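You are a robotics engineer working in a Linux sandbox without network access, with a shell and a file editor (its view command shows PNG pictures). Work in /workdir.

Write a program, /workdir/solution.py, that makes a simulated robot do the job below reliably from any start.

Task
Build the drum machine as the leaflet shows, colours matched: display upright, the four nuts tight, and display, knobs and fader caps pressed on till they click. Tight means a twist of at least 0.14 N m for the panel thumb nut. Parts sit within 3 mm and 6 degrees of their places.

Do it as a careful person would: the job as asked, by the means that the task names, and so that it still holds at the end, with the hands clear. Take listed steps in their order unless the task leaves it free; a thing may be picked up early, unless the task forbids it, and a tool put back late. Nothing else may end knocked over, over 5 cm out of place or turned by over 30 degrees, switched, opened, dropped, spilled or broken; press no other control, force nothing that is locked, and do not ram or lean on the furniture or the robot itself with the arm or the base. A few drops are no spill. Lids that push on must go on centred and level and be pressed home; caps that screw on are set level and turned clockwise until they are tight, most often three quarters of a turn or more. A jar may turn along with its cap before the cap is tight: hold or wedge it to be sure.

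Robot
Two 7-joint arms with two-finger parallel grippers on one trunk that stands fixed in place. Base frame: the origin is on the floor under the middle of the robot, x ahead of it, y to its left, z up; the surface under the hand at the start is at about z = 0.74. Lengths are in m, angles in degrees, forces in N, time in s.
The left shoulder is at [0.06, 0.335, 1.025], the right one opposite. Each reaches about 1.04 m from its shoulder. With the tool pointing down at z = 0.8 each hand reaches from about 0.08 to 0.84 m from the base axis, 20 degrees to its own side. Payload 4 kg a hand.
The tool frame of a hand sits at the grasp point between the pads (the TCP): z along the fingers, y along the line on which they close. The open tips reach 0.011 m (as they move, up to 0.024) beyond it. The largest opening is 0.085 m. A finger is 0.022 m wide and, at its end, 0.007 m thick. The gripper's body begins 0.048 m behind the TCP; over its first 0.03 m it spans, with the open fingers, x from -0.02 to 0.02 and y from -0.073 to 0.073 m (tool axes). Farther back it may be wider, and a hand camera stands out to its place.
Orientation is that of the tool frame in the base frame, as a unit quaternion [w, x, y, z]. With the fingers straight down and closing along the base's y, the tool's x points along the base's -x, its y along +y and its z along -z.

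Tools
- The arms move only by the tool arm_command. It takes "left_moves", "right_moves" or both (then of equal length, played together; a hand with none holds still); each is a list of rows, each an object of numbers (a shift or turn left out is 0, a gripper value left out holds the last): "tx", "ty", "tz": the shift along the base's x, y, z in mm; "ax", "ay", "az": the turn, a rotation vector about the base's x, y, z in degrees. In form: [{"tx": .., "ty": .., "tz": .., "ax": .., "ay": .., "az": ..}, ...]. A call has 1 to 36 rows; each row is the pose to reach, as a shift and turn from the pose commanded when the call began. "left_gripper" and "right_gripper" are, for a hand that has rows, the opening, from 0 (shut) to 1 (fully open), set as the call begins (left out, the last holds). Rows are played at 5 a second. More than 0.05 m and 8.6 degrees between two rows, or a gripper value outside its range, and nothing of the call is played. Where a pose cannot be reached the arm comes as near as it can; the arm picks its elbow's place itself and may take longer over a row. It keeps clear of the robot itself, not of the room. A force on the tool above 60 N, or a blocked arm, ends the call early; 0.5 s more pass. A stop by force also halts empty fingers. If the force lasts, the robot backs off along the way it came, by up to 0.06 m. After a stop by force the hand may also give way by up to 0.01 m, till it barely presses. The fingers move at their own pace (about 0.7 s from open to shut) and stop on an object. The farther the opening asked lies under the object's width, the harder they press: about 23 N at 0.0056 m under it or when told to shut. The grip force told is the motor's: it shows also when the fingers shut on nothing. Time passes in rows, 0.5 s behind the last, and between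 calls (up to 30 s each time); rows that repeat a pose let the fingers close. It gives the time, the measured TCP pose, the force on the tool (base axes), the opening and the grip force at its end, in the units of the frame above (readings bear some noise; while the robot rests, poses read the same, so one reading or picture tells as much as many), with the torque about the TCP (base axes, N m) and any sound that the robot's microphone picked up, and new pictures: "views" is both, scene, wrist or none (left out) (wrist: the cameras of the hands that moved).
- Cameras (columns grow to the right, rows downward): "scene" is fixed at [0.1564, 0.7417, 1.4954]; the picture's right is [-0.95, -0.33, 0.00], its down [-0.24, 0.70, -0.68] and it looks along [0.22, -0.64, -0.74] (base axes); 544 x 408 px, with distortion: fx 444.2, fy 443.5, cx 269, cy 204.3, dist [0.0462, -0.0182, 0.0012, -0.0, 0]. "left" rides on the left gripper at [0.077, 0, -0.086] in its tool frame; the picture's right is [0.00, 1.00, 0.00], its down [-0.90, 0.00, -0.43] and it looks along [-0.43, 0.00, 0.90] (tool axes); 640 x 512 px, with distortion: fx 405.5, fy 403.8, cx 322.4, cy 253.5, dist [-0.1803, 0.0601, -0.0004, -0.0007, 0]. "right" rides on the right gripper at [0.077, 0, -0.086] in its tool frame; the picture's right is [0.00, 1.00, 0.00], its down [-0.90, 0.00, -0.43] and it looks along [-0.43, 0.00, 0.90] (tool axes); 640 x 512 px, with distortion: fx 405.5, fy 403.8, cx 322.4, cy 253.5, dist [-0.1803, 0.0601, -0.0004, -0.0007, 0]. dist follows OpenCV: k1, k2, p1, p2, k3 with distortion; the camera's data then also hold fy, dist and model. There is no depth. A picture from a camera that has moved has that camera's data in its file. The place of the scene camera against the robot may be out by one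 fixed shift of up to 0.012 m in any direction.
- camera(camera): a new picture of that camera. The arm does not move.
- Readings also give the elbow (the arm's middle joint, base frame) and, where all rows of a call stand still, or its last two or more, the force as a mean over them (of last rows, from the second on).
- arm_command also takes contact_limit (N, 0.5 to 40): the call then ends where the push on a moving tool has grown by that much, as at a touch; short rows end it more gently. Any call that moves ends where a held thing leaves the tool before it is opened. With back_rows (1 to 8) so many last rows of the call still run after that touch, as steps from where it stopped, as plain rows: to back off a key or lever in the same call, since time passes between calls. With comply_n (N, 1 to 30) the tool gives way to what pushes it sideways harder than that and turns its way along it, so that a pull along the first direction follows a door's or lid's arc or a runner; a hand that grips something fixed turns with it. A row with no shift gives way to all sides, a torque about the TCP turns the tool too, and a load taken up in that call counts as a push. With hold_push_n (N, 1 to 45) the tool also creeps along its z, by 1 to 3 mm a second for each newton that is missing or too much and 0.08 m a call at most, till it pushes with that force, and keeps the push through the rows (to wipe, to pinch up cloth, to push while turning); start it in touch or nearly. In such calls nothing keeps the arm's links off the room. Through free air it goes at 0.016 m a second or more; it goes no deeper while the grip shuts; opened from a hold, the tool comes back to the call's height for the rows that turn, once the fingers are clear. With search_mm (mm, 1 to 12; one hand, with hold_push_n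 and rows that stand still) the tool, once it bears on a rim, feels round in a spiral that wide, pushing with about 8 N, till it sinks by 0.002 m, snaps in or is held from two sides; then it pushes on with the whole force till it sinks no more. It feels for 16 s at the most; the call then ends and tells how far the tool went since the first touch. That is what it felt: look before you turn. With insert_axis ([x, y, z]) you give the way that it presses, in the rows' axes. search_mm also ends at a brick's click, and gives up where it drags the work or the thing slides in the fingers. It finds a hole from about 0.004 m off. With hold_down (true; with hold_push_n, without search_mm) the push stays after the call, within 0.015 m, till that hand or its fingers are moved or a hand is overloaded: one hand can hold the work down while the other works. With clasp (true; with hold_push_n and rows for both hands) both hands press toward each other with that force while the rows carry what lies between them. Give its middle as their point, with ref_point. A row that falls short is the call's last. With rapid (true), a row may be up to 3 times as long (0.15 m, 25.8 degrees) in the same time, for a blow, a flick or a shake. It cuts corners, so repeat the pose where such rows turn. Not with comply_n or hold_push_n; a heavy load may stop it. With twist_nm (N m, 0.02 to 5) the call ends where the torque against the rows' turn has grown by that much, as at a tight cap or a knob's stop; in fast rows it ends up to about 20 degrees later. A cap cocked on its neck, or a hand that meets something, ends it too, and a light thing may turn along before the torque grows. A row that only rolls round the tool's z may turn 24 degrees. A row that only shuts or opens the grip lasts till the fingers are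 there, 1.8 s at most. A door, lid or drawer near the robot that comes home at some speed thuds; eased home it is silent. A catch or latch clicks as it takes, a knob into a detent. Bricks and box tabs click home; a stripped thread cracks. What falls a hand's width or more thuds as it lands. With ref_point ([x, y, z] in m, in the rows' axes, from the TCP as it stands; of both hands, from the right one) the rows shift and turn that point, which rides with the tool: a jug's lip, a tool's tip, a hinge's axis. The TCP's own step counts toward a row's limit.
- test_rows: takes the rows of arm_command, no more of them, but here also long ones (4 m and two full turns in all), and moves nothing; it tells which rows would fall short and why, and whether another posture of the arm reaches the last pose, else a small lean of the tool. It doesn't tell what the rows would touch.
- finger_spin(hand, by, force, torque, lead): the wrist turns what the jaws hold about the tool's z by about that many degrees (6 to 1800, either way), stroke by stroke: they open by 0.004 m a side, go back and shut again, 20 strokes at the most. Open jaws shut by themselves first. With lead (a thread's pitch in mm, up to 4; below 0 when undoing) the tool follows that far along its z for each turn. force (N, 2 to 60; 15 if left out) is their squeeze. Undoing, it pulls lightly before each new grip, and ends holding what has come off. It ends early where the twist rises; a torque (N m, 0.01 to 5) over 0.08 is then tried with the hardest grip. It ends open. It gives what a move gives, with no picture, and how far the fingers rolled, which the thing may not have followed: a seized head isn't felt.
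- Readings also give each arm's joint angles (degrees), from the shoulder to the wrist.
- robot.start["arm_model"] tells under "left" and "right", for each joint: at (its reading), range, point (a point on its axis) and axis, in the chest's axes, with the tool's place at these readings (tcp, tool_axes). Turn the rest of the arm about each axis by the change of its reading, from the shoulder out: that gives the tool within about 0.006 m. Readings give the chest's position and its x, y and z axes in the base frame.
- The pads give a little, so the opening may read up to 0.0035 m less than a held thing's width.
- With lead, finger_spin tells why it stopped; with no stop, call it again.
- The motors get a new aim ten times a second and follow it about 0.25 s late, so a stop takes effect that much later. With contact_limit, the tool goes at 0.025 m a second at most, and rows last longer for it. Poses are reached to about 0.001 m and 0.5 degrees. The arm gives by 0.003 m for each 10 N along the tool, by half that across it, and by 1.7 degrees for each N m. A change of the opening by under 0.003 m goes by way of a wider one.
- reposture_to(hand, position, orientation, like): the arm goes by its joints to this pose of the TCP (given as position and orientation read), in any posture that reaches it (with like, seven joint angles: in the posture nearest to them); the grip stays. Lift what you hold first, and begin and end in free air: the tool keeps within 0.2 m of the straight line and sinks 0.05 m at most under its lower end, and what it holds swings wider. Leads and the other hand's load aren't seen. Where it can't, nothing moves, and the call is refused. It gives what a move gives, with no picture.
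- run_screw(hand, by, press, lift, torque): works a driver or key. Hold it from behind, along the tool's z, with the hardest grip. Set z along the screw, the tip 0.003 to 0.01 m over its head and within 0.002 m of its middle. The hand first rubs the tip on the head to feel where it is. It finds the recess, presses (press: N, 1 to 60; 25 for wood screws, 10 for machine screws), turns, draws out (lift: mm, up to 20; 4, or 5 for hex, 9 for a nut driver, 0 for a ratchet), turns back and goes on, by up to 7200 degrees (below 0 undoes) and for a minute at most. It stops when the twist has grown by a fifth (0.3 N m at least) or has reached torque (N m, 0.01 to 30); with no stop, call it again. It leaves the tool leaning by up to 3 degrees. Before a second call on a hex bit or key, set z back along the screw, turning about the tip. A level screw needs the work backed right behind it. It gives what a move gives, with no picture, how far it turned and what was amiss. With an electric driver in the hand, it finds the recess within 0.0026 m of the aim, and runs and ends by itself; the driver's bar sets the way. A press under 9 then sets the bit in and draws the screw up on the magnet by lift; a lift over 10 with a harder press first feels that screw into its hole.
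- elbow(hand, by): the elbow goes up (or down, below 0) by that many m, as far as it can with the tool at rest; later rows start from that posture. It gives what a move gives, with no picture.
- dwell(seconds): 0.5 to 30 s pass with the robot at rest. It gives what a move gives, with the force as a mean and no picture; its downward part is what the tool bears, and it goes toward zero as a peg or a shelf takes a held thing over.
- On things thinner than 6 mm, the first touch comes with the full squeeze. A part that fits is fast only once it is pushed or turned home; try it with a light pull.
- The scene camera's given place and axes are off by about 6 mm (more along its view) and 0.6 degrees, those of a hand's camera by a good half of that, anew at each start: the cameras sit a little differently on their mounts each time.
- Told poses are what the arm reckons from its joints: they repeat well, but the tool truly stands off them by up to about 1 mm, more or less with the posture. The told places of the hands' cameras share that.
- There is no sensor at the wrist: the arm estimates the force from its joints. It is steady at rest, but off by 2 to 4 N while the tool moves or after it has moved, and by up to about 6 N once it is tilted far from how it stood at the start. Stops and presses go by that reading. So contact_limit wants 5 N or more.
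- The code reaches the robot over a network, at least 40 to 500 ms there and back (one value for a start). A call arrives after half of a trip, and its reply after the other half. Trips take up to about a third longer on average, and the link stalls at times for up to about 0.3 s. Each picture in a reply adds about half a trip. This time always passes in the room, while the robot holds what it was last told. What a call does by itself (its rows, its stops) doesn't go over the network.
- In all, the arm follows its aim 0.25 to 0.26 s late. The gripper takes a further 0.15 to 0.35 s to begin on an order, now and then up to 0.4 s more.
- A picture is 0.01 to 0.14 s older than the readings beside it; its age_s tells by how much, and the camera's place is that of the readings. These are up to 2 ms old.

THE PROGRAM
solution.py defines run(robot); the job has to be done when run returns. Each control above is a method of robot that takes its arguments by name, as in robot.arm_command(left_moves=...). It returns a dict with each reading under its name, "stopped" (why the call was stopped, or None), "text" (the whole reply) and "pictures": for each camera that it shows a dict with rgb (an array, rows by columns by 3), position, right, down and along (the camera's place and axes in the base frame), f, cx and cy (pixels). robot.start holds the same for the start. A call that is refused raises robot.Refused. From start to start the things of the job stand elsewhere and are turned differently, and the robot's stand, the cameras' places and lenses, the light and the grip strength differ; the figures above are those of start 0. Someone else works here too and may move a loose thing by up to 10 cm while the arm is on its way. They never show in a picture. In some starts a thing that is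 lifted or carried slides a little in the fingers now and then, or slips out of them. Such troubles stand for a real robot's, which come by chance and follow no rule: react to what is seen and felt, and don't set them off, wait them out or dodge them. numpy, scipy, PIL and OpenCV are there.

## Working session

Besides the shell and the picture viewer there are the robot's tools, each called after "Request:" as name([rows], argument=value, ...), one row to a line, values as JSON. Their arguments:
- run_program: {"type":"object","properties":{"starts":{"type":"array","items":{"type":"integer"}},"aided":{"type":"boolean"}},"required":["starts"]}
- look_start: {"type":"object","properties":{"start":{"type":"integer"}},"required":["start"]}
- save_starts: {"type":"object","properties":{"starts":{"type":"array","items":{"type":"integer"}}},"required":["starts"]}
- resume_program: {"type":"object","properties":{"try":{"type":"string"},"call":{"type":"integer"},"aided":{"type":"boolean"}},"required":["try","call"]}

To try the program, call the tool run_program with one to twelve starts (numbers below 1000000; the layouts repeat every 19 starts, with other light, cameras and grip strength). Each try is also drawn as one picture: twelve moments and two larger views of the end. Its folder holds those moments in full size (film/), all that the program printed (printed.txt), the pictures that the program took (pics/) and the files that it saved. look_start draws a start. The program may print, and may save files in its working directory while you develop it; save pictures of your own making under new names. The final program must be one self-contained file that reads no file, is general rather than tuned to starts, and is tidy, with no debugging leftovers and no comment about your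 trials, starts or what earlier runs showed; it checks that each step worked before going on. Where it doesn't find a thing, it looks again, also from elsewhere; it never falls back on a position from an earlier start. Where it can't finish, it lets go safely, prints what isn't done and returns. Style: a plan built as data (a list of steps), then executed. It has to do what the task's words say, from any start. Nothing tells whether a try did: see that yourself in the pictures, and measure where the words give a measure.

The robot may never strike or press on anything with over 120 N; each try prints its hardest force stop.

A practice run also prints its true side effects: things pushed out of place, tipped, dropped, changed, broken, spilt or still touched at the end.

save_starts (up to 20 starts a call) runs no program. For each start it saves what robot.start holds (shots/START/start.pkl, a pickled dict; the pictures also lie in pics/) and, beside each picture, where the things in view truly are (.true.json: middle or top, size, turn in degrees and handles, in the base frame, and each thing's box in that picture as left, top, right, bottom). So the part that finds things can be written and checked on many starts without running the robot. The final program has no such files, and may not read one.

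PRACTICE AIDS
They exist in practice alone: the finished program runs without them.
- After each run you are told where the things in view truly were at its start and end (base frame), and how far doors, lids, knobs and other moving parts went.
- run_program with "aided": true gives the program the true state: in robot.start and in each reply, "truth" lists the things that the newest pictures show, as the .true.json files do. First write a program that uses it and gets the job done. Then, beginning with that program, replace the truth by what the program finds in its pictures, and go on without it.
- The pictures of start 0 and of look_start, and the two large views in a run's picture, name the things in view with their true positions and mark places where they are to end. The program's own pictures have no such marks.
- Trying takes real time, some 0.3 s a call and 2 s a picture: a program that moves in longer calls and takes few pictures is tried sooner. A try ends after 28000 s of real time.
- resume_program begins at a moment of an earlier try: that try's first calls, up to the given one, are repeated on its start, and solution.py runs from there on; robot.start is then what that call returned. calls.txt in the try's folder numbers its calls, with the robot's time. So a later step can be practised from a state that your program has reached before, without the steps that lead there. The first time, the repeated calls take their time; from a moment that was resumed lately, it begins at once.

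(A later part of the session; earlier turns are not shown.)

```bash
cd /workdir; cat src/42_recognise.py src/45_relief.py src/50_arm.py
```

```text
# ---------------------------------------------------------------- telling what a small part is, and how it lies

@cache
def attitudes(kind):
    """Rotations spread over all the ways in which a part can lie."""
    spins = [0] if kind.turns is None else range(0, min(180, 360 // len(kind.turns)), 15)
    found = []
    for slope in np.linspace(0, 180, 9)[:9 if kind in (PAD, NUT) else 5]:
        for bearing in np.linspace(0, 360, max(1, round(16 * np.sin(np.radians(slope)))), endpoint=False):
            found += [turn(Z, bearing) @ turn(Y, slope) @ turn(Z, spin) for spin in spins]
    return np.array(found)


def lookalikes(kind, pose):
    """The poses in which the part fills about the same room."""
    turns = {PAD: [(X, 180), (X, 99), (X, -99), (Y, 99), (Y, -99)], NUT: [(X, 180)], KNOB: [(X, 180)], CAP: [(X, 180)],
             DISPLAY: [(X, 180), (Y, 180), (Z, 180), (X, 90), (X, -90), (Y + Z, 180), (Y - Z, 180)]}[kind]
    pivots = [kind.middle] + [kind.core] * (kind is NUT)
    return [pose @ shift(*pivot) @ frame(turn(*about)) @ shift(*-pivot) for about in turns for pivot in pivots]


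def neighbouring(kind, pose):
    """The poses that lie a small shift or turn away from this one."""
    centre = shift(*carry(pose, kind.middle))
    changes = [change for axis in (X, Y, Z, -X, -Y, -Z) for change in (shift(*0.003 * axis), frame(turn(axis, 25)))]
    return [centre @ change @ inverse(centre) @ pose for change in changes]


def signs_seen(views, kind, pose):
    """From -1 to 1: how well the marks on the part's top and underside agree with this pose."""
    agreement, weights = 0.0, 0.3
    for view, sign in itertools.product(views, kind.signs):
        inner, outer = (carry(pose, at_height(patch, sign.z)) for patch in (sign.inner, sign.outer))
        facing = unit(view.eye - inner.mean(0)) @ pose[:3, 2] * (1 if sign.z else -1)
        if facing > 0.2 and view.shows(np.r_[inner, outer]).all():
            tint, light = view.balanced
            image = np.ascontiguousarray(tint[..., 0]) if sign.redness else light
            first, second = (view.sample(image, view.project(points)[None]).mean() for points in (inner, outer))
            share = (first - second) / sign.contrast if sign.contrast else 1 - abs(first - second) / (0.15 if sign.redness else 0.4)
            agreement += facing * (2 * np.clip(share, 0, 1) - 1)
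            weights += facing
    return agreement / weights


class Sighting:
    """What a few close pictures show round one place, each laid out on the level plane through it."""
    STEP, HALF = 0.001, 0.042

    def __init__(self, bench, views, part):
        self.bench, self.views, self.place = bench, views, part.place
        self.low = self.place[:2] - self.HALF
        points = lattice(self.low, self.place[:2] + self.HALF, self.STEP) + Z * self.place[2]
        self.labels = [bench.evidence(view, points, part) for view in views]
        self.lights = [view.sample(view.balanced[1], view.project(points)) for view in views]
        self.neighbours = bench.near(part)
        self.core = np.linalg.norm(points - self.place, axis=-1) < 0.012

    def colours(self):
        """The colours that fill a fair share of the place."""
        counts = np.bincount(np.concatenate([labels[self.core] for labels in self.labels]), minlength=len(LABELS))
        return [colour for colour in range(BLACK, BLUE + 1) if counts[colour] > 0.12 * counts[OTHER:].sum()]

    def votes(self, kind, colour):
        """For each picture, how much each cell speaks for or against being that part."""
        worth = np.full(len(LABELS), -0.6, np.float32)
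        worth[[UNSEEN, OTHER, CREAM, BLUE_MAT]] = 0, 0.1, -0.1, -1
        worth[list(kind.accents or [BLACK])] = 0.1 if kind.accents else -0.2
        worth[colour] = 1
        votes = [worth[labels] for labels in self.labels]
        if colour == BLACK:
            for cells, labels, light in zip(votes, self.labels, self.lights):
                cells[labels == BLUE_MAT] = np.clip((-0.8 - light[labels == BLUE_MAT]) / 0.35, -1, 0.6)
        return votes

    def support(self, votes, corners):
        """The votes within the outline of each of these sets of corners."""
        totals = np.zeros(len(corners))
        for view, cells in zip(self.views, votes):
            rays = corners - view.eye
            flat = view.eye[:2] + rays[..., :2] * (self.place[2] - view.eye[2]) / rays[..., 2:]
            for k, points in enumerate((16 * (flat - self.low)[..., ::-1] / self.STEP).astype(np.int32)):
                mask = cv2.fillConvexPoly(np.zeros_like(cells), cv2.convexHull(points), 1.0, shift=4)
                totals[k] += cells.ravel() @ mask.ravel()
        return totals

    def climb(self, votes, kind, centre, rot, steps):
        """Shifts and turns the part while that gains votes."""
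        corners = kind.shape.corners - kind.middle
        for distance, angle in steps:
            moves = [(np.zeros(3), np.eye(3))] + [(axis * distance, np.eye(3)) for axis in (X, Y, Z, -X, -Y, -Z)]
            moves += [(np.zeros(3), turn(axis, angle)) for axis in (X, Y, Z, -X, -Y, -Z) if angle]
            for _ in range(8):
                totals = self.support(votes, np.array([corners @ (spin @ rot).T + centre + way for way, spin in moves]))
                way, spin = moves[totals.argmax()]
                centre, rot = centre + way, spin @ rot
                if not totals.argmax():
                    break
        return totals.max(), centre, rot

    def outlines(self, kind, colour):
        """A few poses in which the part's outline fits the patch of this colour, with their votes."""
        votes, corners = self.votes(kind, colour), kind.shape.corners - kind.middle
        rots, centre = attitudes(kind), self.place
        some = rots[::1 if kind.turns is None else 5]
        for distance in (0.003, 0.0015):
            rot = some[self.support(votes, corners @ some.transpose(0, 2, 1) + centre).argmax()]
            centre = self.climb(votes, kind, centre, rot, ((distance, 0),))[1]
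        totals = self.support(votes, corners @ rots.transpose(0, 2, 1) + centre)
        upright = np.argmax(np.where(rots[:, 2, 2] > 0.99, totals, -np.inf))
        chosen = []
        for k in [upright, *np.argsort(-totals)]:
            if len(chosen) < 4 and all(abs(rots[k][:, 2] @ rots[other][:, 2]) < 0.8 for other in chosen):
                chosen.append(k)
        found = [self.climb(votes, kind, centre, rots[k], ((0.0015, 10), (0.0007, 5))) for k in chosen]
        found.append(self.climb(votes, kind, centre, rots[upright], ((0.0007, 0),)))
        return [(total, kind, colour, frame(rot, at - rot @ kind.middle)) for total, at, rot in found]

    def afloat(self, kind, pose):
        """How far a part in this pose keeps from all that could bear it."""
        points = carry(pose, np.r_[kind.shape.points, np.outer((0, 1, 2), kind.middle)])
        depths = [solid.depth(carry(inverse(thing.pose), points)).max() for thing in self.neighbours for solid in thing.kind.shape.solids]
        return -max([self.bench.sunk(points, 0.003), *depths])

    def judge(self, kind, colour, pose, most):
        """Fits the edges from this pose on; gives a merit and the part."""
        pose, edges = track(self.views, kind.shape, pose, (5, 3, 2, 1.5), FREE, self.neighbours)
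        corners = carry(pose, kind.shape.corners)
        filled = self.support(self.votes(kind, colour), corners[None])[0] / most
        off = max(self.bench.sunk(corners), self.afloat(kind, pose))
        merit = filled + edges + 0.25 * signs_seen(self.views, kind, pose) - np.clip((off - 0.0012) / 0.008, 0, 0.35)
        return merit, edges, Thing(kind, pose, colour)

    def verdicts(self):
        """Merit, share of edges and part for each explanation that was tried, the best first. Tries more while none is good."""
        guesses = [guess for colour in self.colours() for kind in SMALL_KINDS if colour in kind.colours for guess in self.outlines(kind, colour)]
        most = max((guess[0] for guess in guesses), default=0)
        starts = [(kind, colour, pose) for total, kind, colour, guess in sorted(guesses, key=lambda guess: -guess[0])
                  if total > max((0.65 if tilt(guess) < 1 else 0.8) * most, 60 * len(self.views)) for pose in [guess, *lookalikes(kind, guess)]]
        verdicts, tried = [], []
        for _ in range(4):
            for kind, colour, pose in starts:
                if not any(kind is other and alike(kind, pose, earlier, 0.002, 9) for other, earlier in tried):
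                    tried.append((kind, pose))
                    verdicts.append(self.judge(kind, colour, pose, most))
            verdicts = sorted((verdict for verdict in verdicts if not self.bench.buries(verdict[2].place)), key=lambda verdict: -verdict[0])
            if not verdicts or verdicts[0][0] > 1.65:
                break
            leaders = []
            for _, _, part in verdicts:
                if len(leaders) < 3 and not any(part.kind is other.kind and alike(part.kind, part.pose, other.pose, 0.004, 25) for other in leaders):
                    leaders.append(part)
            starts = [(part.kind, part.colour, pose) for part in leaders
                      for pose in lookalikes(part.kind, part.pose) + neighbouring(part.kind, part.pose)]
        return verdicts

    def recognise(self):
        """The small part that explains the pictures best, or None; and whether that is beyond doubt."""
        verdicts = self.verdicts()
        if not verdicts:
            return None, not self.colours()
        merit, edges, part = verdicts[0]
        if merit < 1.1 or edges < 0.32:
            return None, False
        rivals = [other for other, _, rival in verdicts if rival.kind is not part.kind or not alike(part.kind, part.pose, rival.pose, 0.003, 12)]
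        pose = squared_up(part.kind, part.pose)
        part.pose = shift(z=np.clip(self.bench.sunk(carry(pose, part.kind.shape.corners)), 0, 0.002)) @ pose
        part.breadth = np.sqrt(part.kind.size[:2].prod())
        return part, edges > 0.4 and merit - max(rivals, default=0) > 0.15


def squared_up(kind, pose):
    """The pose set level if it nearly is; a round part is also turned so that its x is level."""
    if tilt(pose) < 7:
        rot = level(pose)[:3, :3]
    elif kind.turns is None:
        across = unit(np.cross(Z, pose[:3, 2]))
        rot = np.c_[across, np.cross(pose[:3, 2], across), pose[:3, 2]]
    else:
        rot = pose[:3, :3]
    return frame(rot, carry(pose, kind.middle) - rot @ kind.middle)


def alike(kind, a, b, distance, angle):
    """Whether two poses of a part differ by no more than this, its symmetry aside."""
    if kind.turns is None:
        off = tilt(inverse(a) @ b)
    else:
        off = min(gap(a @ frame(turn(Z, spin)), b)[1] for spin in kind.turns)
    return off < angle and np.linalg.norm(carry(a, kind.middle) - carry(b, kind.middle)) < distance


# ---------------------------------------------------------------- room for the hand

class Relief:
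    """The height of all that is known, seen from above, with a cell for each mm."""

    def __init__(self, bench, without=None, bold=False):
        size = tuple(((AREA[1] - AREA[0]) / MM).round().astype(int)[::-1])
        slope = 2 * bench.STEP * cv2.distanceTransform(bench.clutter.astype(np.uint8), cv2.DIST_L2, 3)
        self.heights = bench.table + cv2.resize(np.where(bench.clutter, np.minimum(0.02 + slope, 0.3), 0), size).astype(np.float32)
        things = [*bench.rests.values(), *bench.known(without)]
        bodies = [carry(thing.pose, solid.corners) for thing in things for solid in thing.kind.shape.solids]
        bodies.append(carry(bench.mat.pose, at_height(MAT_RIM, 0)))
        for part in bench.parts:
            if part.kind is None and part is not without:
                bodies.append(at_height(circle(1.3 * part.breadth / MM + 4), 14) + part.place)
        for corners in sorted(bodies, key=lambda corners: corners[:, 2].max()):
            outline = cv2.convexHull((16 * (corners[:, 1::-1] - AREA[0, ::-1]) / MM).astype(np.int32))
            cv2.fillConvexPoly(self.heights, outline, float(corners[:, 2].max()), shift=4)
        self.close = (cv2.erode if bold else cv2.dilate)(self.heights, disc(3))
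        self.wide = cv2.dilate(self.heights, disc(7 if bold else 15))

    def under(self, points, heights):
        cells = np.clip(((points[..., :2] - AREA[0]) / MM).round().astype(int), 0, np.array(heights.shape) - 1)
        return heights[cells[..., 0], cells[..., 1]]

    def clearance(self, tool, width):
        """How far the hand stays over everything at this pose and opening."""
        fingers, body = (carry(tool, points) for points in finger_skins(round(width / MM)))
        return min((fingers[:, 2] - self.under(fingers, self.close)).min(), (body[:, 2] - self.under(body, self.wide)).min() - 0.004)


# ---------------------------------------------------------------- the arms

DOWN = np.diag([-1.0, 1.0, -1.0])
EASY_POSTURE = np.array([0.0, 30, -15, 90, 0, 60, 0])
ROLL_END = 165
FELL_SHORT = "the arm fell short"


def downward(pos, yaw=0.0, pitch=0.0):
    """A tool pose that points down. At yaw 0 the camera is on the robot's side; a pitch lowers it."""
    return frame(turn(Z, yaw) @ turn(Y, -pitch) @ DOWN, pos)


class Arm:
    def __init__(self, robot, name):
        self.robot, self.name = robot, name
        self.side = 1 if name == "left" else -1
        start, model = robot.start, robot.start["arm_model"][name]
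        chest = frame(np.array(start["chest axes"]).T, start["chest position"])
        self.zero, self.limits = np.array(model["at"]), np.array(model["range"])
        self.pivots, self.axes = carry(chest, model["point"]), unit(model["axis"]) @ chest[:3, :3].T
        self.home = chest @ frame(Rotation.from_matrix(np.array(model["tool_axes"]).T).as_matrix(), model["tcp"])
        self.shoulder, self.length = self.pivots[1], np.linalg.norm(self.home[:3, 3] - self.pivots[5])
        self.solved, self.snaps = {}, 0
        self.barred = []        # places that the wrist has not got to
        self.pairs, self.bias, self.aim = [], np.zeros(3), np.eye(4)
        self.mount_error, self.cast = np.eye(4), np.zeros(2)
        self.read(start)
        self.aim, self.steady = self.pose, 3

    def align(self, told, camera):
        """Fits the camera's place on the tool, and the fixed shift between the told places of the two."""
        self.pairs.append((told, camera))
        slopes = np.concatenate([np.c_[tool[:3, :3], np.eye(3)] for tool, _ in self.pairs] + [np.diag([0, 0, 0, 0.2, 0.2, 1])[3:]])
        ways = np.concatenate([(eye - tool)[:3, 3] for tool, eye in self.pairs] + [np.zeros(3)])
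        place, bias = np.linalg.lstsq(slopes, ways, rcond=None)[0].reshape(2, 3)
        rot = Rotation.from_matrix([tool[:3, :3].T @ eye[:3, :3] for tool, eye in self.pairs]).mean().as_matrix()
        self.mount, self.aim, self.bias = frame(rot, place), shift(*bias - self.bias) @ self.aim, bias

    def read(self, reply):
        w, x, y, z = reply[f"{self.name}_orientation"]
        told = frame(Rotation.from_quat([x, y, z, w]).as_matrix(), reply[f"{self.name}_position"])
        if self.name in reply["pictures"]:
            self.align(told, camera_frame(reply["pictures"][self.name]))
        self.pose = shift(*self.bias) @ told
        self.joints = np.array(reply[f"{self.name}_joint angles"])
        self.force = np.array(reply[f"{self.name}_contact_force"])
        self.width = reply[f"{self.name}_grip_width"]
        self.snaps += any(line.startswith("heard") and ("snap" in line or "click" in line) for line in reply["text"].splitlines())
        self.reply = reply

    def take(self, reply):
        self.read(reply)
        if "left the tool" in reply["text"]:
            self.aim, self.steady = self.pose, 0
            raise Setback("what the hand held has slipped out")

    def call(self, control, **arguments):
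        try:
            self.take(getattr(self.robot, control)(**arguments))
        except self.robot.Refused as refusal:
            raise Setback(f"{control} was refused: {refusal}") from None

    def chain(self, joints):
        """The tool's pose, and each joint's pivot and axis, at these joint angles."""
        total, pivots, axes = np.eye(4), [], []
        for pivot, axis, angle in zip(self.pivots, self.axes, np.radians(joints - self.zero)):
            pivots.append(carry(total, pivot))
            axes.append(total[:3, :3] @ axis)
            rot = cv2.Rodrigues(axis * angle)[0]
            total = total @ frame(rot, pivot - rot @ pivot)
        return total @ self.home, np.array(pivots), np.array(axes)

    def wrist(self, pose):
        return pose[:3, 3] - pose[:3, 2] * self.length

    def stretch(self, pose):
        return np.linalg.norm(self.wrist(pose) - self.shoulder)

    def reaches(self, pose):
        """Whether the wrist is not too far from the shoulder, and keeps off it, off the trunk and off the other arm."""
        x, y, _ = wrist = self.wrist(pose)
        clear = (x > 0.16 or y * self.side > 0.5) and np.hypot(x - self.shoulder[0], y + self.shoulder[1]) > 0.14
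        return clear and 0.262 < self.stretch(pose) < 0.722 and all(np.linalg.norm(wrist - other) > 0.06 for other in self.barred)

    def facing(self, point):
        """The yaw that puts the camera on the far side of this point, with the wrist in the middle of its range."""
        return np.degrees(np.arctan2(point[1] - self.shoulder[1], point[0] - self.shoulder[0])) + 180

    def at_ease(self, pose):
        """The pose shifted, on its level, away from the ends of the arm's reach."""
        way = self.wrist(pose) - self.shoulder
        radius, most = np.linalg.norm(way[:2]), np.sqrt(max(0.12, 0.70 ** 2 - way[2] ** 2))
        return shift(*way[:2] * (np.clip(radius, 0.29, most) / radius - 1)) @ pose

    def solve(self, tip, axis):
        """Joint angles with the elbow up that put the TCP and the tool's z there, and the pose that they give."""
        joints = EASY_POSTURE.copy()
        for count in range(60):
            tool, pivots, axes = self.chain(joints)
            error = np.r_[tip - tool[:3, 3], 0.3 * np.cross(tool[:3, 2], axis)]
            if np.linalg.norm(error) < 3e-4 and count > 8:
                return joints, tool
            swing = axes - np.outer(axes @ tool[:3, 2], tool[:3, 2])
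            slopes = np.c_[np.cross(axes, tool[:3, 3] - pivots), 0.3 * swing][:6].T
            solver = slopes.T @ np.linalg.inv(slopes @ slopes.T + 1e-5 * np.eye(6))
            wish = np.radians(EASY_POSTURE - joints)[:6] * [0, 0, 0.5, 0, 0.05, 0] * (count < 12)
            step = solver @ (error - slopes @ wish) + wish
            joints[:6] += np.degrees(step / max(1, np.abs(step).max() / 0.35))
        return None

    def posture(self, pose, reserve=0):
        """Joint angles that reach the pose well within the limits, and so many degrees more, or None."""
        if not self.reaches(pose):
            return None
        key = tuple((pose[:3, 2:] * [100, 250]).round().ravel())
        if key not in self.solved:
            self.solved[key] = self.solve(pose[:3, 3], pose[:3, 2])
        if self.solved[key] is None:
            return None
        joints, tool = self.solved[key]
        joints = np.r_[joints[:6], self.side * heading(inverse(tool) @ pose)]
        margins = np.array([3, 3, 3, 2, 3, 3, 10]) + reserve
        return joints if ((joints > self.limits[:, 0] + margins) & (joints < self.limits[:, 1] - margins)).all() else None

    @staticmethod
    def is_plain(joints):
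        """Whether the elbow is up and the wrist well bent, so that straight moves go smoothly."""
        return joints[1] < 85 and abs(joints[2]) < 100 and abs(joints[4]) < 70 and joints[5] > 12

    def vantage(self, point, distance, yaw, pitch=0.0):
        """The tool pose from which the point shows in the upper, free part of the picture."""
        pose = downward((0, 0, 0), yaw, pitch)
        return shift(*(point - carry(pose @ self.mount, unit([0, -0.2, 1]) * distance))) @ pose

    def swing_to(self, pose, joints):
        """Goes to the pose by the joints, in the posture nearest to these; gives the reason for a stop, or None."""
        x, y, z, w = Rotation.from_matrix(pose[:3, :3]).as_quat()
        try:
            self.take(self.robot.reposture_to(
                hand=self.name, position=(pose[:3, 3] - self.bias).tolist(), orientation=[w, x, y, z], like=joints.tolist()))
        except self.robot.Refused:
            return FELL_SHORT
        self.aim, self.steady = self.pose, 1
        return self.reply["stopped"]

    def route(self, start, end, joints):
        """Poses between these two that turn the way round for which the wrist has room; `joints` is the last posture."""
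        roll = self.side * (joints[6] - self.joints[6])
        unrolled = end @ frame(turn(Z, -roll))

        def between(share):
            return blend(start, unrolled, share) @ frame(turn(Z, roll * share))

        count = int(max(gap(start, end)[0] / 0.045, 20 * gap(start, between(0.05))[1] / 8)) + 1
        return [between(k / count) for k in range(count + 1)]

    def path(self, poses, stride):
        path, last = [], self.aim
        for pose in poses:
            distance, angle = gap(last, pose)
            only_roll = distance < 5e-4 and last[:3, 2] @ pose[:3, 2] > 1 - 1e-7
            count = int(max(1, np.ceil(distance / stride), np.ceil(angle / (22 if only_roll else 8.4))))
            path += [blend(last, pose, (k + 1) / count) for k in range(count)]
            last = pose
        return path

    def rows(self, path):
        rows, last = [], np.zeros(3)
        for pose in path:
            spin = turn_vector(pose[:3, :3] @ self.aim[:3, :3].T)
            last = min(spin, spin - 360 * unit(spin), key=lambda option: np.linalg.norm(option - last))
            rows.append(dict(zip(("tx", "ty", "tz", "ax", "ay", "az"), np.r_[(pose[:3, 3] - self.aim[:3, 3]) / MM, last].tolist())))
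        return rows

    def go(self, *poses, width=None, stride=0.048, look=False, **options):
        """Moves through the poses; gives the reason for a stop, or None."""
        path, stop = self.path(poses or [self.aim], stride), None
        while path and not stop:
            part, path = path[:36], path[36:]
            order = {f"{self.name}_moves": self.rows(part)}
            if width is not None:
                order[f"{self.name}_gripper"] = float(np.clip(width / STROKE, 0, 1))
            if look and not path:
                order["views"] = "wrist"
            self.call("arm_command", **order, **options)
            stop = self.follow(part[-1], "hold_push_n" in options)
        return stop

    def follow(self, wanted, pressing):
        """Keeps track of the commanded pose, round which the readings scatter; gives the reason for a stop, or None."""
        distance, angle = gap(wanted, self.pose)
        short = not pressing and (distance > (0.009 if self.steady else 0.02) or angle > 4)
        stop = self.reply["stopped"] or (FELL_SHORT if short else None)
        if stop or pressing:
            self.aim, self.steady = self.pose, 0
        elif np.linalg.norm(self.force) > 7:
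            self.aim = wanted
        else:
            self.steady = 1 if distance > 0.002 or angle > 1 else min(self.steady + 1, 6)
            self.aim = nudge(wanted, twist_of(inverse(wanted) @ self.pose) / self.steady)
        return stop

    def move(self, *poses, **options):
        """Moves through free air."""
        stop = self.go(*poses, **options)
        if stop:
            raise Setback(stop)

    def feel(self, *poses, stride=0.005):
        """Moves slowly through the poses till it touches something."""
        for _ in range(2):
            stop = self.go(*poses, stride=stride, contact_limit=9)
            poses = poses[-1:]
            if not stop or gap(self.pose, poses[0])[0] < 0.0015:
                break

    def push(self, force, **options):
        """Presses along the tool with this force."""
        self.go(*[self.aim] * 8, hold_push_n=force, **options)

    def view(self):
        return View(self.reply["pictures"][self.name], self)

    def look(self, pose, **options):
        """Moves to the pose, comes to rest and takes a picture."""
        self.move(pose, pose, pose, look=True, **options)
        return self.view()

    def roll(self, by, **options):
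        """Rolls the tool about its z, clockwise as seen from behind; gives the reason for a stop, or None."""
        count = int(abs(by) / 21) + 1
        return self.go(*(self.aim @ frame(turn(Z, by * (k + 1) / count)) for k in range(count)), **options)

    def stroke(self, opening):
        """Turns what lies between the jaws as far as the wrist goes; gives the angle, or 0 if it resists."""
        self.move(width=opening)
        self.roll(-ROLL_END - self.side * self.joints[6])
        self.move(width=0)
        by = min(ROLL_END - self.side * self.joints[6], 2 * ROLL_END)
        return 0 if self.roll(by, twist_nm=STIFF) else by

    def spin(self, by, torque):
        """Screws on what lies between the jaws; gives the angle, and whether the twist rose to the torque."""
        self.call("finger_spin", hand=self.name, by=by, force=25, torque=torque, lead=THREAD_PITCH)
        self.aim, self.steady = self.pose, 0
        return abs(self.reply.get("fingers rolled", by)), "twist" in (self.reply["stopped"] or "")
```

```bash
cd /workdir; cat src/60_rig.py; cat src/90_plan.py
```

```text
# ---------------------------------------------------------------- getting about, and looking

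class Rig:
    """Both arms at the bench. One works at a time; the other waits at its side."""

    def __init__(self, robot):
        self.bench = Bench()
        self.arms = [Arm(robot, name) for name in HANDS]
        self.parked, self.overview = set(), []
        self.offsets = itertools.cycle([(0.0, 0.0), (0.03, -0.05), (-0.02, 0.05)])
        self.studied, self.decoys = [], []      # places that were looked at closely, and those where nothing was
        self.shunned = []                       # tool poses at which a grip has failed

    def raised(self, pose, extra=0.0):
        """The pose raised till the hand and what it holds clear everything on the mat."""
        lowest = min(carry(pose, points)[:, 2].min() for points in finger_skins(20))
        return shift(z=max(0.0, self.bench.ceiling + 0.02 + extra - lowest)) @ pose

    def overhead(self, arm, pose, extra=0.0):
        """The pose raised, and drawn back from the leaflet and from the ends of the arm's reach."""
        pose = self.raised(pose, extra)
        if self.bench.mat and pose[2, 3] < self.bench.table + 0.28:
            farthest = max(pose[0, 3], arm.wrist(pose)[0] - 0.05)
            pose = shift(x=min(0.0, self.bench.mat.pose[0, 3] + 0.10 - farthest)) @ pose
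        return arm.at_ease(pose)

    def way_over(self, arm, pose, joints):
        """Poses that lead up from where the hand is, and straight over everything to above the pose."""
        way = arm.route(self.overhead(arm, arm.aim), self.overhead(arm, pose), joints)
        return [self.raised(arm.aim), *(self.overhead(arm, step) for step in way)]

    def swing_over(self, arm, pose, joints):
        """Takes the hand above the pose by the joints, or straight if they find no way; gives the reason for a stop, or None."""
        swing = partial(arm.swing_to, self.overhead(arm, pose, 0.06), joints)
        stop = arm.go(self.raised(arm.aim), self.overhead(arm, arm.aim, 0.06))
        if stop in (None, FELL_SHORT):
            stop = swing()
        if stop == FELL_SHORT:
            stop = arm.go(*self.way_over(arm, pose, joints))
        return swing() if stop == FELL_SHORT else stop

    def travel(self, arm, pose, **options):
        """Takes the hand up, over everything, and straight down to the pose."""
        joints = arm.posture(pose)
        if joints is None:
            raise Setback("the place is out of reach")
        ending = [self.raised(pose)] * 2 + [blend(self.raised(pose), pose, 0.6)] + [pose] * 3
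        stop = FELL_SHORT
        if arm.is_plain(arm.joints) and arm.is_plain(joints):
            stop = arm.go(*self.way_over(arm, pose, joints), *ending, **options)
        if stop == FELL_SHORT:
            stop = self.swing_over(arm, pose, joints) or arm.go(*ending, **options)
        if stop:
            arm.barred.append(arm.wrist(pose))
            raise Setback(stop)

    def lift_bars(self):
        """Lets the arms try again for the places that they have not got to."""
        for arm in self.arms:
            arm.barred.clear()

    def park(self, arm):
        """Takes the hand to the arm's own side, with the elbow out of the other arm's way."""
        if arm not in self.parked:
            pose = downward((0.30, 0.58 * arm.side, self.bench.table + 0.29), 180 + 45 * arm.side)
            self.travel(arm, pose)
            if arm.joints[2] > 30:
                arm.swing_to(pose, arm.posture(pose))
            self.parked.add(arm)

    def look_from(self, arm, pose, width=None):
        """Takes this hand to the pose, with the other out of the way, and gives its picture."""
        for other in self.arms:
            if other is not arm:
                self.park(other)
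        self.parked.discard(arm)
        self.travel(arm, pose, width=width, look=True)
        return arm.view()

    def arms_for(self, *points):
        """The arms, the best one for working at these points first."""
        def strain(arm):
            stretches = np.array([arm.stretch(downward(point + Z * 0.03)) for point in points])
            return 100 * np.maximum(np.abs(stretches - 0.485) - 0.215, 0).sum() + 0.5 * (arm in self.parked) + stretches.mean()
        return sorted(self.arms, key=strain)

    def outlooks(self, point, distance, rolls, arms):
        """An arm, and poses of it that differ by a roll of the wrist and show the point from as many sides."""
        relief = Relief(self.bench)
        for lean, arm, extra in itertools.product((0, -10, 10, -20, 20, -30, 30, -40), arms, (0, 0.02, 0.04, 0.07)):
            middle = downward(point, arm.facing(point), lean) @ shift(z=-distance - extra)
            sense = 1 if arm.side * arm.joints[6] * rolls[0] > 0 else -1
            poses = [middle @ frame(turn(Z, sense * roll)) for roll in rolls]
            if all(arm.posture(pose) is not None and relief.clearance(pose, STROKE) > 0.012 for pose in poses):
                return arm, poses
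        raise Setback("no hand can look at that place")

    def look_round(self, point, distance, rolls, arms):
        """Pictures of the point from several sides, each taken when it is asked for."""
        arm, poses = self.outlooks(point, distance, rolls, arms)
        yield self.look_from(arm, poses[0], STROKE)
        for pose in poses[1:]:
            yield arm.look(pose)

    def survey(self):
        """Takes pictures of the whole working area, each time from a little elsewhere, and finds the large things in them."""
        self.overview, offset = [], next(self.offsets)
        for arm in sorted(self.arms, key=lambda arm: arm in self.parked):
            views = []
            for x, y in ((0.66, 0.14), (0.36, 0.14), (0.36, 0.43), (0.66, 0.43)):
                point = np.array([x + offset[0], arm.side * y + offset[1], self.bench.table])
                views.append(self.look_from(arm, arm.at_ease(arm.vantage(point, 0.43, 180, 0 if x < 0.5 else -20)), STROKE))
            arm.cast = find_cast(views)
            self.overview += views
        self.bench.find_table(self.overview)
        loose = [kind for kind in (BOARD, PANEL, CASE) if self.bench.large.get(kind) not in self.bench.assembly]
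        for kind in loose:
            self.bench.find_large(kind, self.overview)
        deck = self.bench.deck
        if not any(deck.spans(self.bench.large[kind].place, 0.05) for kind in loose):
            self.bench.find_large(deck.kind, self.overview)

    def take_stock(self):
        """Notes where small parts lie in the pictures of the last survey."""
        for view in self.overview:
            view.refresh()
        self.bench.find_table(self.overview)
        self.bench.find_large(self.bench.deck.kind, self.overview)
        self.bench.spot_parts(self.overview, *AREA, 0.002)

    def tune_camera(self, hand):
        """Calibrates that hand's camera on the board or the panel, whichever lies nearer."""
        arm = self.arms[HANDS.index(hand)]
        thing = min((self.bench.large[kind] for kind in RAILS), key=lambda thing: np.linalg.norm(thing.place - arm.shoulder))
        point, views = thing.pose[:3, 3], []
        for roll, distance, pitch in ((-135, 0.14, 0), (-70, 0.12, 15), (0, 0.09, -12), (70, 0.10, 0), (135, 0.13, 15)):
            poses = [downward(point, arm.facing(point), lean) @ frame(turn(Z, roll) @ turn(Y, -pitch)) @ shift(z=-distance)
                     for lean in (0, -10, -20, -30)]
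            views += [self.look_from(arm, pose, STROKE) for pose in [pose for pose in poses if arm.posture(pose) is not None][:1]]
        fits = [hunt(view, thing.kind.shape, thing.pose) for view in views]
        good = [(view, pose) for view, (pose, score) in zip(views, fits) if score > 0.45]
        if len(good) < 3 or max(gap(pose, good[0][1])[0] for _, pose in good) > 0.035:
            self.survey()
            raise Setback(f"the {thing.kind.name} is not where it was")
        height = self.bench.mat.pose[2, 3] - RAILS[thing.kind].shape.corners[:, 2].min()
        thing.pose = calibrate(arm, [view for view, _ in good], thing.kind.shape, [pose for _, pose in good], height)
        self.bench.rests[thing.kind].pose = level(thing.pose)

    def measure(self, thing, arms):
        """Looks at a large thing from opposite sides, to learn just where it is now, and where the case under it is."""
        case = self.bench.large[CASE]
        for again in (False, True):
            views = list(self.look_round(thing.pose[:3, 3], 0.13, (-90, 0, 90), arms))
            if self.bench.follow(thing, views, 0.04):
                if thing not in self.bench.assembly and case.spans(thing.place):
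                    self.bench.follow(case, views, 0.01)
                return
            if not again:
                self.survey()
        raise Setback(f"the {thing.kind.name} cannot be made out")

    def search_near(self, point):
        """Looks for small parts round a place where one was moved or dropped."""
        views = list(self.look_round(np.r_[point[:2], self.bench.table], 0.24, (-90, 0, 90), self.arms_for(point)))
        self.bench.spot_parts(views, point[:2] - 0.17, point[:2] + 0.17, 0.0015)

    def study(self, patch, arms):
        """Looks closely at a patch of colour. Gives the part that lies there, which is then known, or None."""
        views, place, deck = [], patch.place, self.bench.deck
        earlier = sum(np.linalg.norm(place - other) < 0.015 for other in self.studied)
        rolls, distance = ((-60, 60, 150), (-125, -5, 115))[earlier % 2], (0.055, 0.07)[earlier // 2 % 2]
        self.studied.append(place)
        self.decoys.append(place)
        for view in self.look_round(place, distance, rolls, arms):
            views.append(view)
            if len(views) > 1:
                if deck.spans(place):
                    self.bench.follow(deck, views, 0.005)
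                part, sure = Sighting(self.bench, views, patch).recognise()
                if sure:
                    break
        self.bench.parts.remove(patch)
        if part:
            self.decoys.pop()
            self.bench.parts = [other for other in self.bench.parts if other.fitted or np.linalg.norm(other.place - part.place) > 0.01]
            self.bench.parts.append(part)
        self.bench.spot_parts(views, place[:2] - 0.06, place[:2] + 0.06, 0.0012)
        if part is None and sure:
            self.decoys.pop()
            self.search_near(place)
            self.decoys.append(place)
        return part

    def suspect(self, place, like):
        """Notes that a part like this one may be at the place, unless something loose was seen there."""
        self.decoys.clear()
        if all(part.fitted or part is like or np.linalg.norm((part.place - place)[:2]) > 0.012 for part in self.bench.parts):
            self.bench.parts.append(Thing(None, shift(*place), like.colour, like.breadth))

    def reconsider(self, colour):
        """Gives up what the loose parts of this colour were taken for, and which patches were found empty."""
        self.decoys.clear()
        for part in self.bench.parts:
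            if part.colour == colour and not part.fitted:
                part.blur()

    def is_decoy(self, part):
        """Whether this is a patch at which close looks from all sides have found nothing."""
        return part.kind is None and sum(np.linalg.norm(part.place - decoy) < 0.008 for decoy in self.decoys) > 1

    def candidates(self, kind, colour, goal, leeway):
        """The loose parts and patches that may be such a part, the likeliest and nearest first."""
        def unlikeness(part):
            if part.kind:
                return -1 if part.kind is kind and part.colour == colour else np.inf
            if self.is_decoy(part):
                return np.inf
            off_colour = 0 if part.colour == colour else 0.5 if part.colour in kind.accents else 2
            return 3 * abs(np.log(part.breadth / np.sqrt(kind.size[:2].prod()))) + off_colour

        parts = [part for part in self.bench.parts if not part.fitted and unlikeness(part) < leeway]
        return sorted(parts, key=lambda part: unlikeness(part) + np.linalg.norm(part.place - goal))

    def find(self, kind, colour, goal):
        """A loose part of this kind and colour, looked at closely. Looks again, and from elsewhere, till there is one."""
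        looks = [], [], [partial(self.search_near, goal)], [self.survey, self.take_stock, partial(self.reconsider, colour)]
        for leeway, actions in zip((1.3, 2.5, 2.5, 6.0), looks):
            for action in actions:
                action()
            for _ in range(10):
                parts = self.candidates(kind, colour, goal, leeway)
                if not parts:
                    break
                if parts[0].kind:
                    return parts[0]
                self.study(parts[0], self.arms_for(parts[0].place, goal))
        raise Setback(f"no {kind.name} of that colour is in sight")

    def lettering(self, case):
        """Whether the wall that is the front one in this pose of the case bears the name."""
        first, last, y, z = NAME_ON_CASE
        wall = carry(case, at_height(np.c_[np.arange(first, last, 0.5), np.full(2 * (last - first), y)], z))
        before = wall.mean(0) - 0.05 * case[:3, 1]
        for view in self.look_round(before, 0.075, (-130, -40, 40, 130), self.arms_for(before)):
            if unit(view.eye - wall.mean(0)) @ -case[:3, 1] > 0.3 and view.shows(wall).mean() > 0.7:
                light = view.sample(view.balanced[1], view.project(wall[view.shows(wall)])[None])[0]
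                return np.median(np.ptp(np.lib.stride_tricks.sliding_window_view(light, 14), axis=1)) > 0.22
        raise Setback("the wall of the case cannot be seen")


# ---------------------------------------------------------------- the plan

TRIES = 10


class Step:
    """What is done in one go, and begun anew after a setback. Each action is called with the builder."""

    def __init__(self, title, *actions):
        self.title, self.actions = title, actions


def mounting(title, seat, before=None, after=None):
    actions = [before, partial(Builder.fit, seat=seat), after and partial(after, seat=seat)]
    return Step(f"fit the {title}", *filter(None, actions))


def make_plan():
    """The steps of the leaflet, after those that get to know the bench."""
    plan = [Step("survey the bench", Builder.survey)]
    plan += [Step(f"calibrate the {hand} camera", partial(Builder.tune_camera, hand=hand)) for hand in reversed(HANDS)]
    plan += [Step("spot the small parts", Builder.take_stock),
             Step("make the case ready", Builder.draw_case_near, Builder.tell_front),
             mounting("board", Seat(BOARD, GREEN, CASE, (0, 0, BOARD_IN_CASE)), Builder.draw_case_near, Builder.bed_down)]
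    plan += [mounting(f"{row} {COLOUR_NAMES[colour]} pad", Seat(PAD, colour, BOARD, (x, y, 0)))
             for row, y in PAD_ROWS.items() for colour, x in PAD_COLUMNS.items()]
    plan += [mounting("display", Seat(DISPLAY, BLACK, BOARD, (*HEADER, 0)), after=Builder.click_home),
             mounting("panel", Seat(PANEL, CREAM, CASE, (0, 0, PANEL_IN_CASE)), after=Builder.bed_down)]
    plan += [mounting(f"{name} nut", Seat(NUT, YELLOW, PANEL, (*at, 0)), after=Builder.tighten) for name, at in POSTS.items()]
    plan += [mounting(f"{COLOUR_NAMES[colour]} knob", Seat(KNOB, colour, PANEL, (*at, 0)), after=Builder.click_home)
             for colour, at in SHAFTS.items()]
    plan += [mounting(f"{name} fader cap", Seat(CAP, BLACK, PANEL, (*at, 0)), after=Builder.click_home) for name, at in LEVERS.items()]
    return plan


def perform(builder, step):
    """Tries a step till it has worked; tells whether it has."""
    for count in range(TRIES):
        if count % 3 == 0:
            builder.rig.lift_bars()
        try:
            builder.hands.empty()
            for action in step.actions:
                action(builder)
            return True
        except Setback as setback:
            print(f"{step.title}: {setback}")
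    return False


def run(robot):
    builder, plan = Builder(robot), make_plan()
    left = list(itertools.dropwhile(partial(perform, builder), plan))
    builder.withdraw()
    print("Not done: " + "; ".join(step.title for step in left) if left else "The drum machine is built.")
```

```bash
cd /workdir; cat src/70_grips.py
```

```text
# ---------------------------------------------------------------- choosing hand and grip

STANDOFF, HOVER = 0.05, 0.032       # how far off the hand looks before it takes a thing, and before it seats one
SPARE, TIGHT_SPARE = 0.008, 0.0045  # how much wider than the thing the jaws stand
LEAST_ROOM, LONGEST_DROP = 0.0008, 0.0045
STEEPEST, MOST_LEAN = 56, 10        # how far the hand may lean with a small part, and with board or panel
HOLDS = [(depth * MM, slide * MM) for depth in (5, 3, 1.5, -1) for slide in (0, 3, -3, 6, -6)]


@dataclass(eq=False)
class Grip:
    pose: np.ndarray        # of the tool, in the thing's frame
    width: float            # between the jaws when they hold
    span: float             # of all that they have to pass
    cost: float = 0.0


@dataclass
class Visit:
    """The hand at one pose."""
    cost: float
    opening: float
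    roll: float


@dataclass
class Move:
    thing: Thing
    arm: Arm
    grip: Grip
    take: Visit
    give: Visit
    goal: np.ndarray
    seating: bool
    lifted: bool = False

    def holds_at(self, width):
        least = max(0.0012, self.grip.width - 0.003) if self.seating else 0.008
        return least < width < self.grip.span + 0.002

    @property
    def cost(self):
        rolling = abs(self.take.roll - self.arm.joints[6]) + abs(self.give.roll - self.take.roll)
        return self.grip.cost + self.take.cost + self.give.cost + rolling / 300


@cache
def square_grips(kind):
    """The grips from above with which a thing can go into its place. Board and panel allow a lean, which adds to the reach."""
    ways = [(0, 0.0)] + [(0, 0.0025)] * (kind in SMALL_KINDS)
    ways += [(lean, 0.011 * np.sin(np.radians(abs(lean))) - 0.0008) for lean in (5, -5, MOST_LEAN, -MOST_LEAN) if kind in RAILS]
    best = next(iter(kind.grips.values()))
    return [Grip(frame(turn(Z, spin) @ DOWN @ turn(Y, lean), np.array(kind.tips) * MM + Z * lift) @ shift(z=-tip_reach(width)),
                 width, width, 600 * lift + 0.13 * abs(lean) + (width != best))
            for spin, width in kind.grips.items() for lean, lift in ways]


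@cache
def slanted_holds(kind, upward):
    """Ways to hold a small part and lay it flat, with its z up (1), level (0) or down (-1).

    Each is the tool's rotation in the part's frame, the width between the jaws, and the part's rotation as it then lies.
    """
    jaws = [(turn(Z, spin) @ DOWN, width) for spin, width in kind.grips.items()]
    jaws += [(turn(X, side) @ DOWN, kind.size[2]) for side in (-90, 90)]
    found = []
    for (base, width), quarter in itertools.product(jaws, range(0, 360, 90)):
        lying = DOWN @ turn(Y, quarter) @ base.T
        if round(lying[2, 2]) == upward:
            found += [(base @ turn(Y, lean - quarter), width, lying) for lean in np.arange(-45, 53, 7.5)]
    return found


def rough_holds(kind, pose):
    """Ways to hold a small part from above however it lies, across each of its narrowest widths."""
    lying, found = pose[:3, :3], []
    for lean in (0, 15, -15, 30, -30, 45, -45):
        rots = [lying.T @ downward(np.zeros(3), yaw, lean)[:3, :3] for yaw in range(0, 360, 15)]
        widths = [np.ptp(kind.shape.corners @ rot[:, 1]) for rot in rots]
        found += [(rot, width, lying) for rot, width in zip(rots, widths) if width < min(widths) + 0.009]
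    return sorted(found, key=lambda hold: round(hold[1], 3))


def slanted_grips(kind, rot, width, lying):
    """Grips in this direction, the deepest first, each with the part's pose over the spot where it is let go.

    The fingers keep off a flange, or else take a good length of it.
    """
    corners = kind.shape.corners
    across = corners @ rot[:, 1]
    centre = kind.core + rot[:, 1] * ((across.max() + across.min()) / 2 - kind.core @ rot[:, 1])
    flange = kind.shape.points[np.abs((kind.shape.points - centre) @ rot[:, 1]) > width / 2 + 0.0015]
    laid = frame(lying, -lying @ kind.middle)
    foot = carry(laid, corners)[:, 2].min()
    for depth, slide in HOLDS:
        grip = Grip(frame(rot, centre + rot @ [slide, 0, depth - tip_reach(width)]), width, np.ptp(across))
        x, _, z = carry(inverse(grip.pose), flange).T
        inside = np.minimum(0.011 - np.abs(x), tip_reach(width) - z)
        tips = carry(laid @ grip.pose, finger_skins(round(width / MM))[0])[:, 2].min()
        drop = max(0.0005, foot - tips + 1.5 * LEAST_ROOM)
        if drop < LONGEST_DROP and ((inside < -0.0008).all() or (inside > 0.001).mean() > 0.3):
            yield grip, shift(z=drop - foot) @ laid


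def lean_of(tool):
    return 180 - tilt(tool)


class Planner:
    """Plans the way of one thing to its place, by way of stops on the mat where no single grip will do.

    It makes no stop at points for which `reserved` is true. A bold one leaves no room to spare round the fingers,
    and tries again what has failed.
    """

    def __init__(self, rig, thing, reserved=None, bold=False):
        self.rig, self.thing, self.kind = rig, thing, thing.kind
        self.reserved, self.bold, self.least = reserved, bold, 0.0 if bold else LEAST_ROOM
        self.relief, self.rooms, self.visits = Relief(rig.bench, thing, bold), {}, {}

    def room(self, tool, grip):
        """How much the jaws can stand wider than the thing on the way to this pose, or None."""
        if self.relief.clearance(tool, grip.width) > self.least:
            for spare in (SPARE + 0.006, SPARE, TIGHT_SPARE):
                if all(self.relief.clearance(tool @ shift(z=-back), grip.span + spare) > self.least for back in (0, 0.012, 0.028)):
                    return spare
        return None

    def judge(self, arm, tool, grip, back, key):
        poses = tool, tool @ shift(z=-back), shift(z=HOVER) @ tool
        if lean_of(tool) > STEEPEST or not all(map(arm.reaches, poses)):
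            return None
        failures = sum(np.less(gap(tool, other), (0.008, 25)).all() for other in self.rig.shunned)
        if failures > 1 and not self.bold:
            return None
        if key not in self.rooms:
            self.rooms[key] = self.room(tool, grip)
        spare = self.rooms[key]
        postures = [arm.posture(pose, 3) for pose in poses] if spare else [None]
        if any(joints is None for joints in postures):
            return None
        cost = 0.5 * (spare <= SPARE) + (spare < SPARE) + 2 * (not all(map(arm.is_plain, postures))) + 0.4 * (arm in self.rig.parked)
        cost += 25 * max(0.0, abs(arm.stretch(tool) - 0.49) - 0.19)
        return Visit(cost + 3 * failures, grip.span + min(spare, SPARE), postures[0][6])

    def visit(self, arm, tool, grip, back):
        """What it takes to bring the hand to this pose from that far back, or None if that can't be done."""
        key = (np.round(tool, 4) + 0.0).tobytes(), grip.width, grip.span
        if (arm, key) not in self.visits:
            self.visits[arm, key] = self.judge(arm, tool, grip, back, key)
        return self.visits[arm, key]

    def direct(self, pose, seat):
        """The easiest move from this pose right into the seat, or None."""
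        goals = [seat @ frame(turn(Z, spin)) for spin in self.kind.turns or range(0, 360, 30)]
        moves = []
        for arm, grip in itertools.product(self.rig.arms, square_grips(self.kind)):
            take = self.visit(arm, pose @ grip.pose, grip, STANDOFF)
            for goal in goals if take else ():
                give = self.visit(arm, goal @ shift(z=self.kind.rest) @ grip.pose, grip, HOVER)
                if give:
                    moves.append(Move(self.thing, arm, grip, take, give, goal, True))
        return min(moves, key=lambda move: move.cost, default=None)

    @cached_property
    def spots(self):
        """Free places on the mat; the roomy ones near the part and near the robot's middle come first."""
        bench = self.rig.bench
        points = lattice(*AREA, 0.004) + Z * bench.mat.pose[2, 3]
        bare = np.abs(self.relief.under(points, self.relief.close) - points[..., 2]) < 0.0005
        if self.reserved:
            bare &= ~self.reserved(points)
        room = 0.004 * cv2.distanceTransform(bare.astype(np.uint8), cv2.DIST_L2, 5)
        wanted = (self.thing.place + 2 * np.array([0.40, 0.0, points[0, 0, 2]])) / 3
        merit = np.where(room > 0.024, 12 * np.minimum(room, 0.045) - np.linalg.norm(points - wanted, axis=-1), -np.inf)
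        found = []
        while len(found) < 6 and merit.max() > -np.inf:
            found.append(points.reshape(-1, 3)[merit.argmax()])
            merit[np.linalg.norm(points - found[-1], axis=-1) < 0.07] = -np.inf
        return found

    def takes(self, pose, hold):
        """The deepest grip of this hold for which there is room, the part's pose as it is let go, and the hands that can."""
        for grip, laid in slanted_grips(self.kind, *hold):
            tool = pose @ grip.pose
            if not any(arm.reaches(tool) for arm in self.rig.arms):
                break
            visits = [(arm, self.visit(arm, tool, grip, STANDOFF)) for arm in self.rig.arms]
            found = [(arm, grip, visit, laid) for arm, visit in visits if visit]
            if found:
                return found
        return []

    def detours(self, pose, holds):
        """Hold by hold, the gentlest first, and spot by spot: the moves that lay the part there, the easiest first."""
        def hardship(hold):
            rot, _, lying = hold
            taken = pose[:3, :3] @ rot
            if lean_of(taken) > STEEPEST or abs(taken[2, 1]) > 0.5:
                return np.inf
            spoilt = sum(gap(frame(taken, pose[:3, 3]), other)[1] < 25 for other in failed)
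            return round(max(lean_of(taken), lean_of(lying @ rot)) / 30 + 4 * abs(taken[2, 1]) + 0.5 * abs(rot[2, 1]) + spoilt, 2)

        failed = [other for other in self.rig.shunned if gap(other, pose)[0] < 0.04]
        rated = [(hardship(hold), hold) for hold in holds]
        for _, hold in sorted((pair for pair in rated if pair[0] < np.inf), key=lambda pair: pair[0]):
            takes = self.takes(pose, hold)
            for spot in self.spots if takes else ():
                moves = []
                for (arm, grip, take, laid), yaw in itertools.product(takes, range(0, 360, 30)):
                    goal = frame(turn(Z, yaw), spot) @ laid
                    moves.append(Move(self.thing, arm, grip, take, self.visit(arm, goal @ grip.pose, grip, STANDOFF), goal, False))
                if any(move.give for move in moves):
                    yield sorted((move for move in moves if move.give), key=lambda move: move.cost)

    def landed(self, move):
        """The part's pose once it has been let go over the mat."""
        return shift(z=self.rig.bench.mat.pose[2, 3] - carry(move.goal, self.kind.shape.corners)[:, 2].min()) @ move.goal

    def righting(self, pose, seat):
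        """A move that stands the part upright, at a spot from which it can go right into the seat; or None."""
        choices = itertools.islice(self.detours(pose, slanted_holds(self.kind, 1)), 12)
        return next((moves[0] for moves in choices if self.direct(self.landed(moves[0]), seat)), None)

    def tipping(self, pose, seat):
        """A move that lays the part on its side, turned so that it is easy to stand upright from there; or None."""
        for moves in itertools.islice(self.detours(pose, slanted_holds(self.kind, 0)), 8):
            pairs = [(move, self.righting(self.landed(move), seat)) for move in moves]
            if any(second for _, second in pairs):
                return min((pair for pair in pairs if pair[1]), key=lambda pair: pair[0].cost + 2 * pair[1].cost)[0]
        return None

    def removal(self):
        """A move that takes the part to a free spot, as nearly as it lies as may be; or None."""
        pose = self.thing.pose
        ways = [slanted_holds(self.kind, upward) for upward in sorted((1, 0, -1), key=lambda upward: abs(upward - pose[2, 2]))]
        return next((moves[0] for holds in [*ways, rough_holds(self.kind, pose)] for moves in self.detours(pose, holds)), None)

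    def refuge(self, move):
        """Where to set down the thing that is in the hand: on a free spot, or else where it came from."""
        goals, laid = [], np.eye(4)
        if not move.seating:
            goals, laid = [move.goal], shift(*-carry(move.goal, self.kind.middle)[:2], -self.rig.bench.mat.pose[2, 3]) @ move.goal
        if self.kind in SMALL_KINDS:
            goals += [frame(turn(Z, yaw), spot) @ laid for spot in self.spots for yaw in range(0, 360, 30)]
        return next((goal for goal in goals if self.visit(move.arm, goal @ move.grip.pose, move.grip, STANDOFF)), self.thing.pose)

    def can_seat(self, seat):
        """Whether there is room at the seat for a hand with the thing."""
        return self.direct(seat @ shift(z=self.kind.rest), seat) is not None

    def next_move(self, seat):
        """The first move of the way to the seat with the fewest stops, or None."""
        pose = self.thing.pose
        move = self.direct(pose, seat)
        if move is None and self.kind in SMALL_KINDS and self.can_seat(seat):
            return self.righting(pose, seat) or self.tipping(pose, seat) or self.removal()
        return move
```

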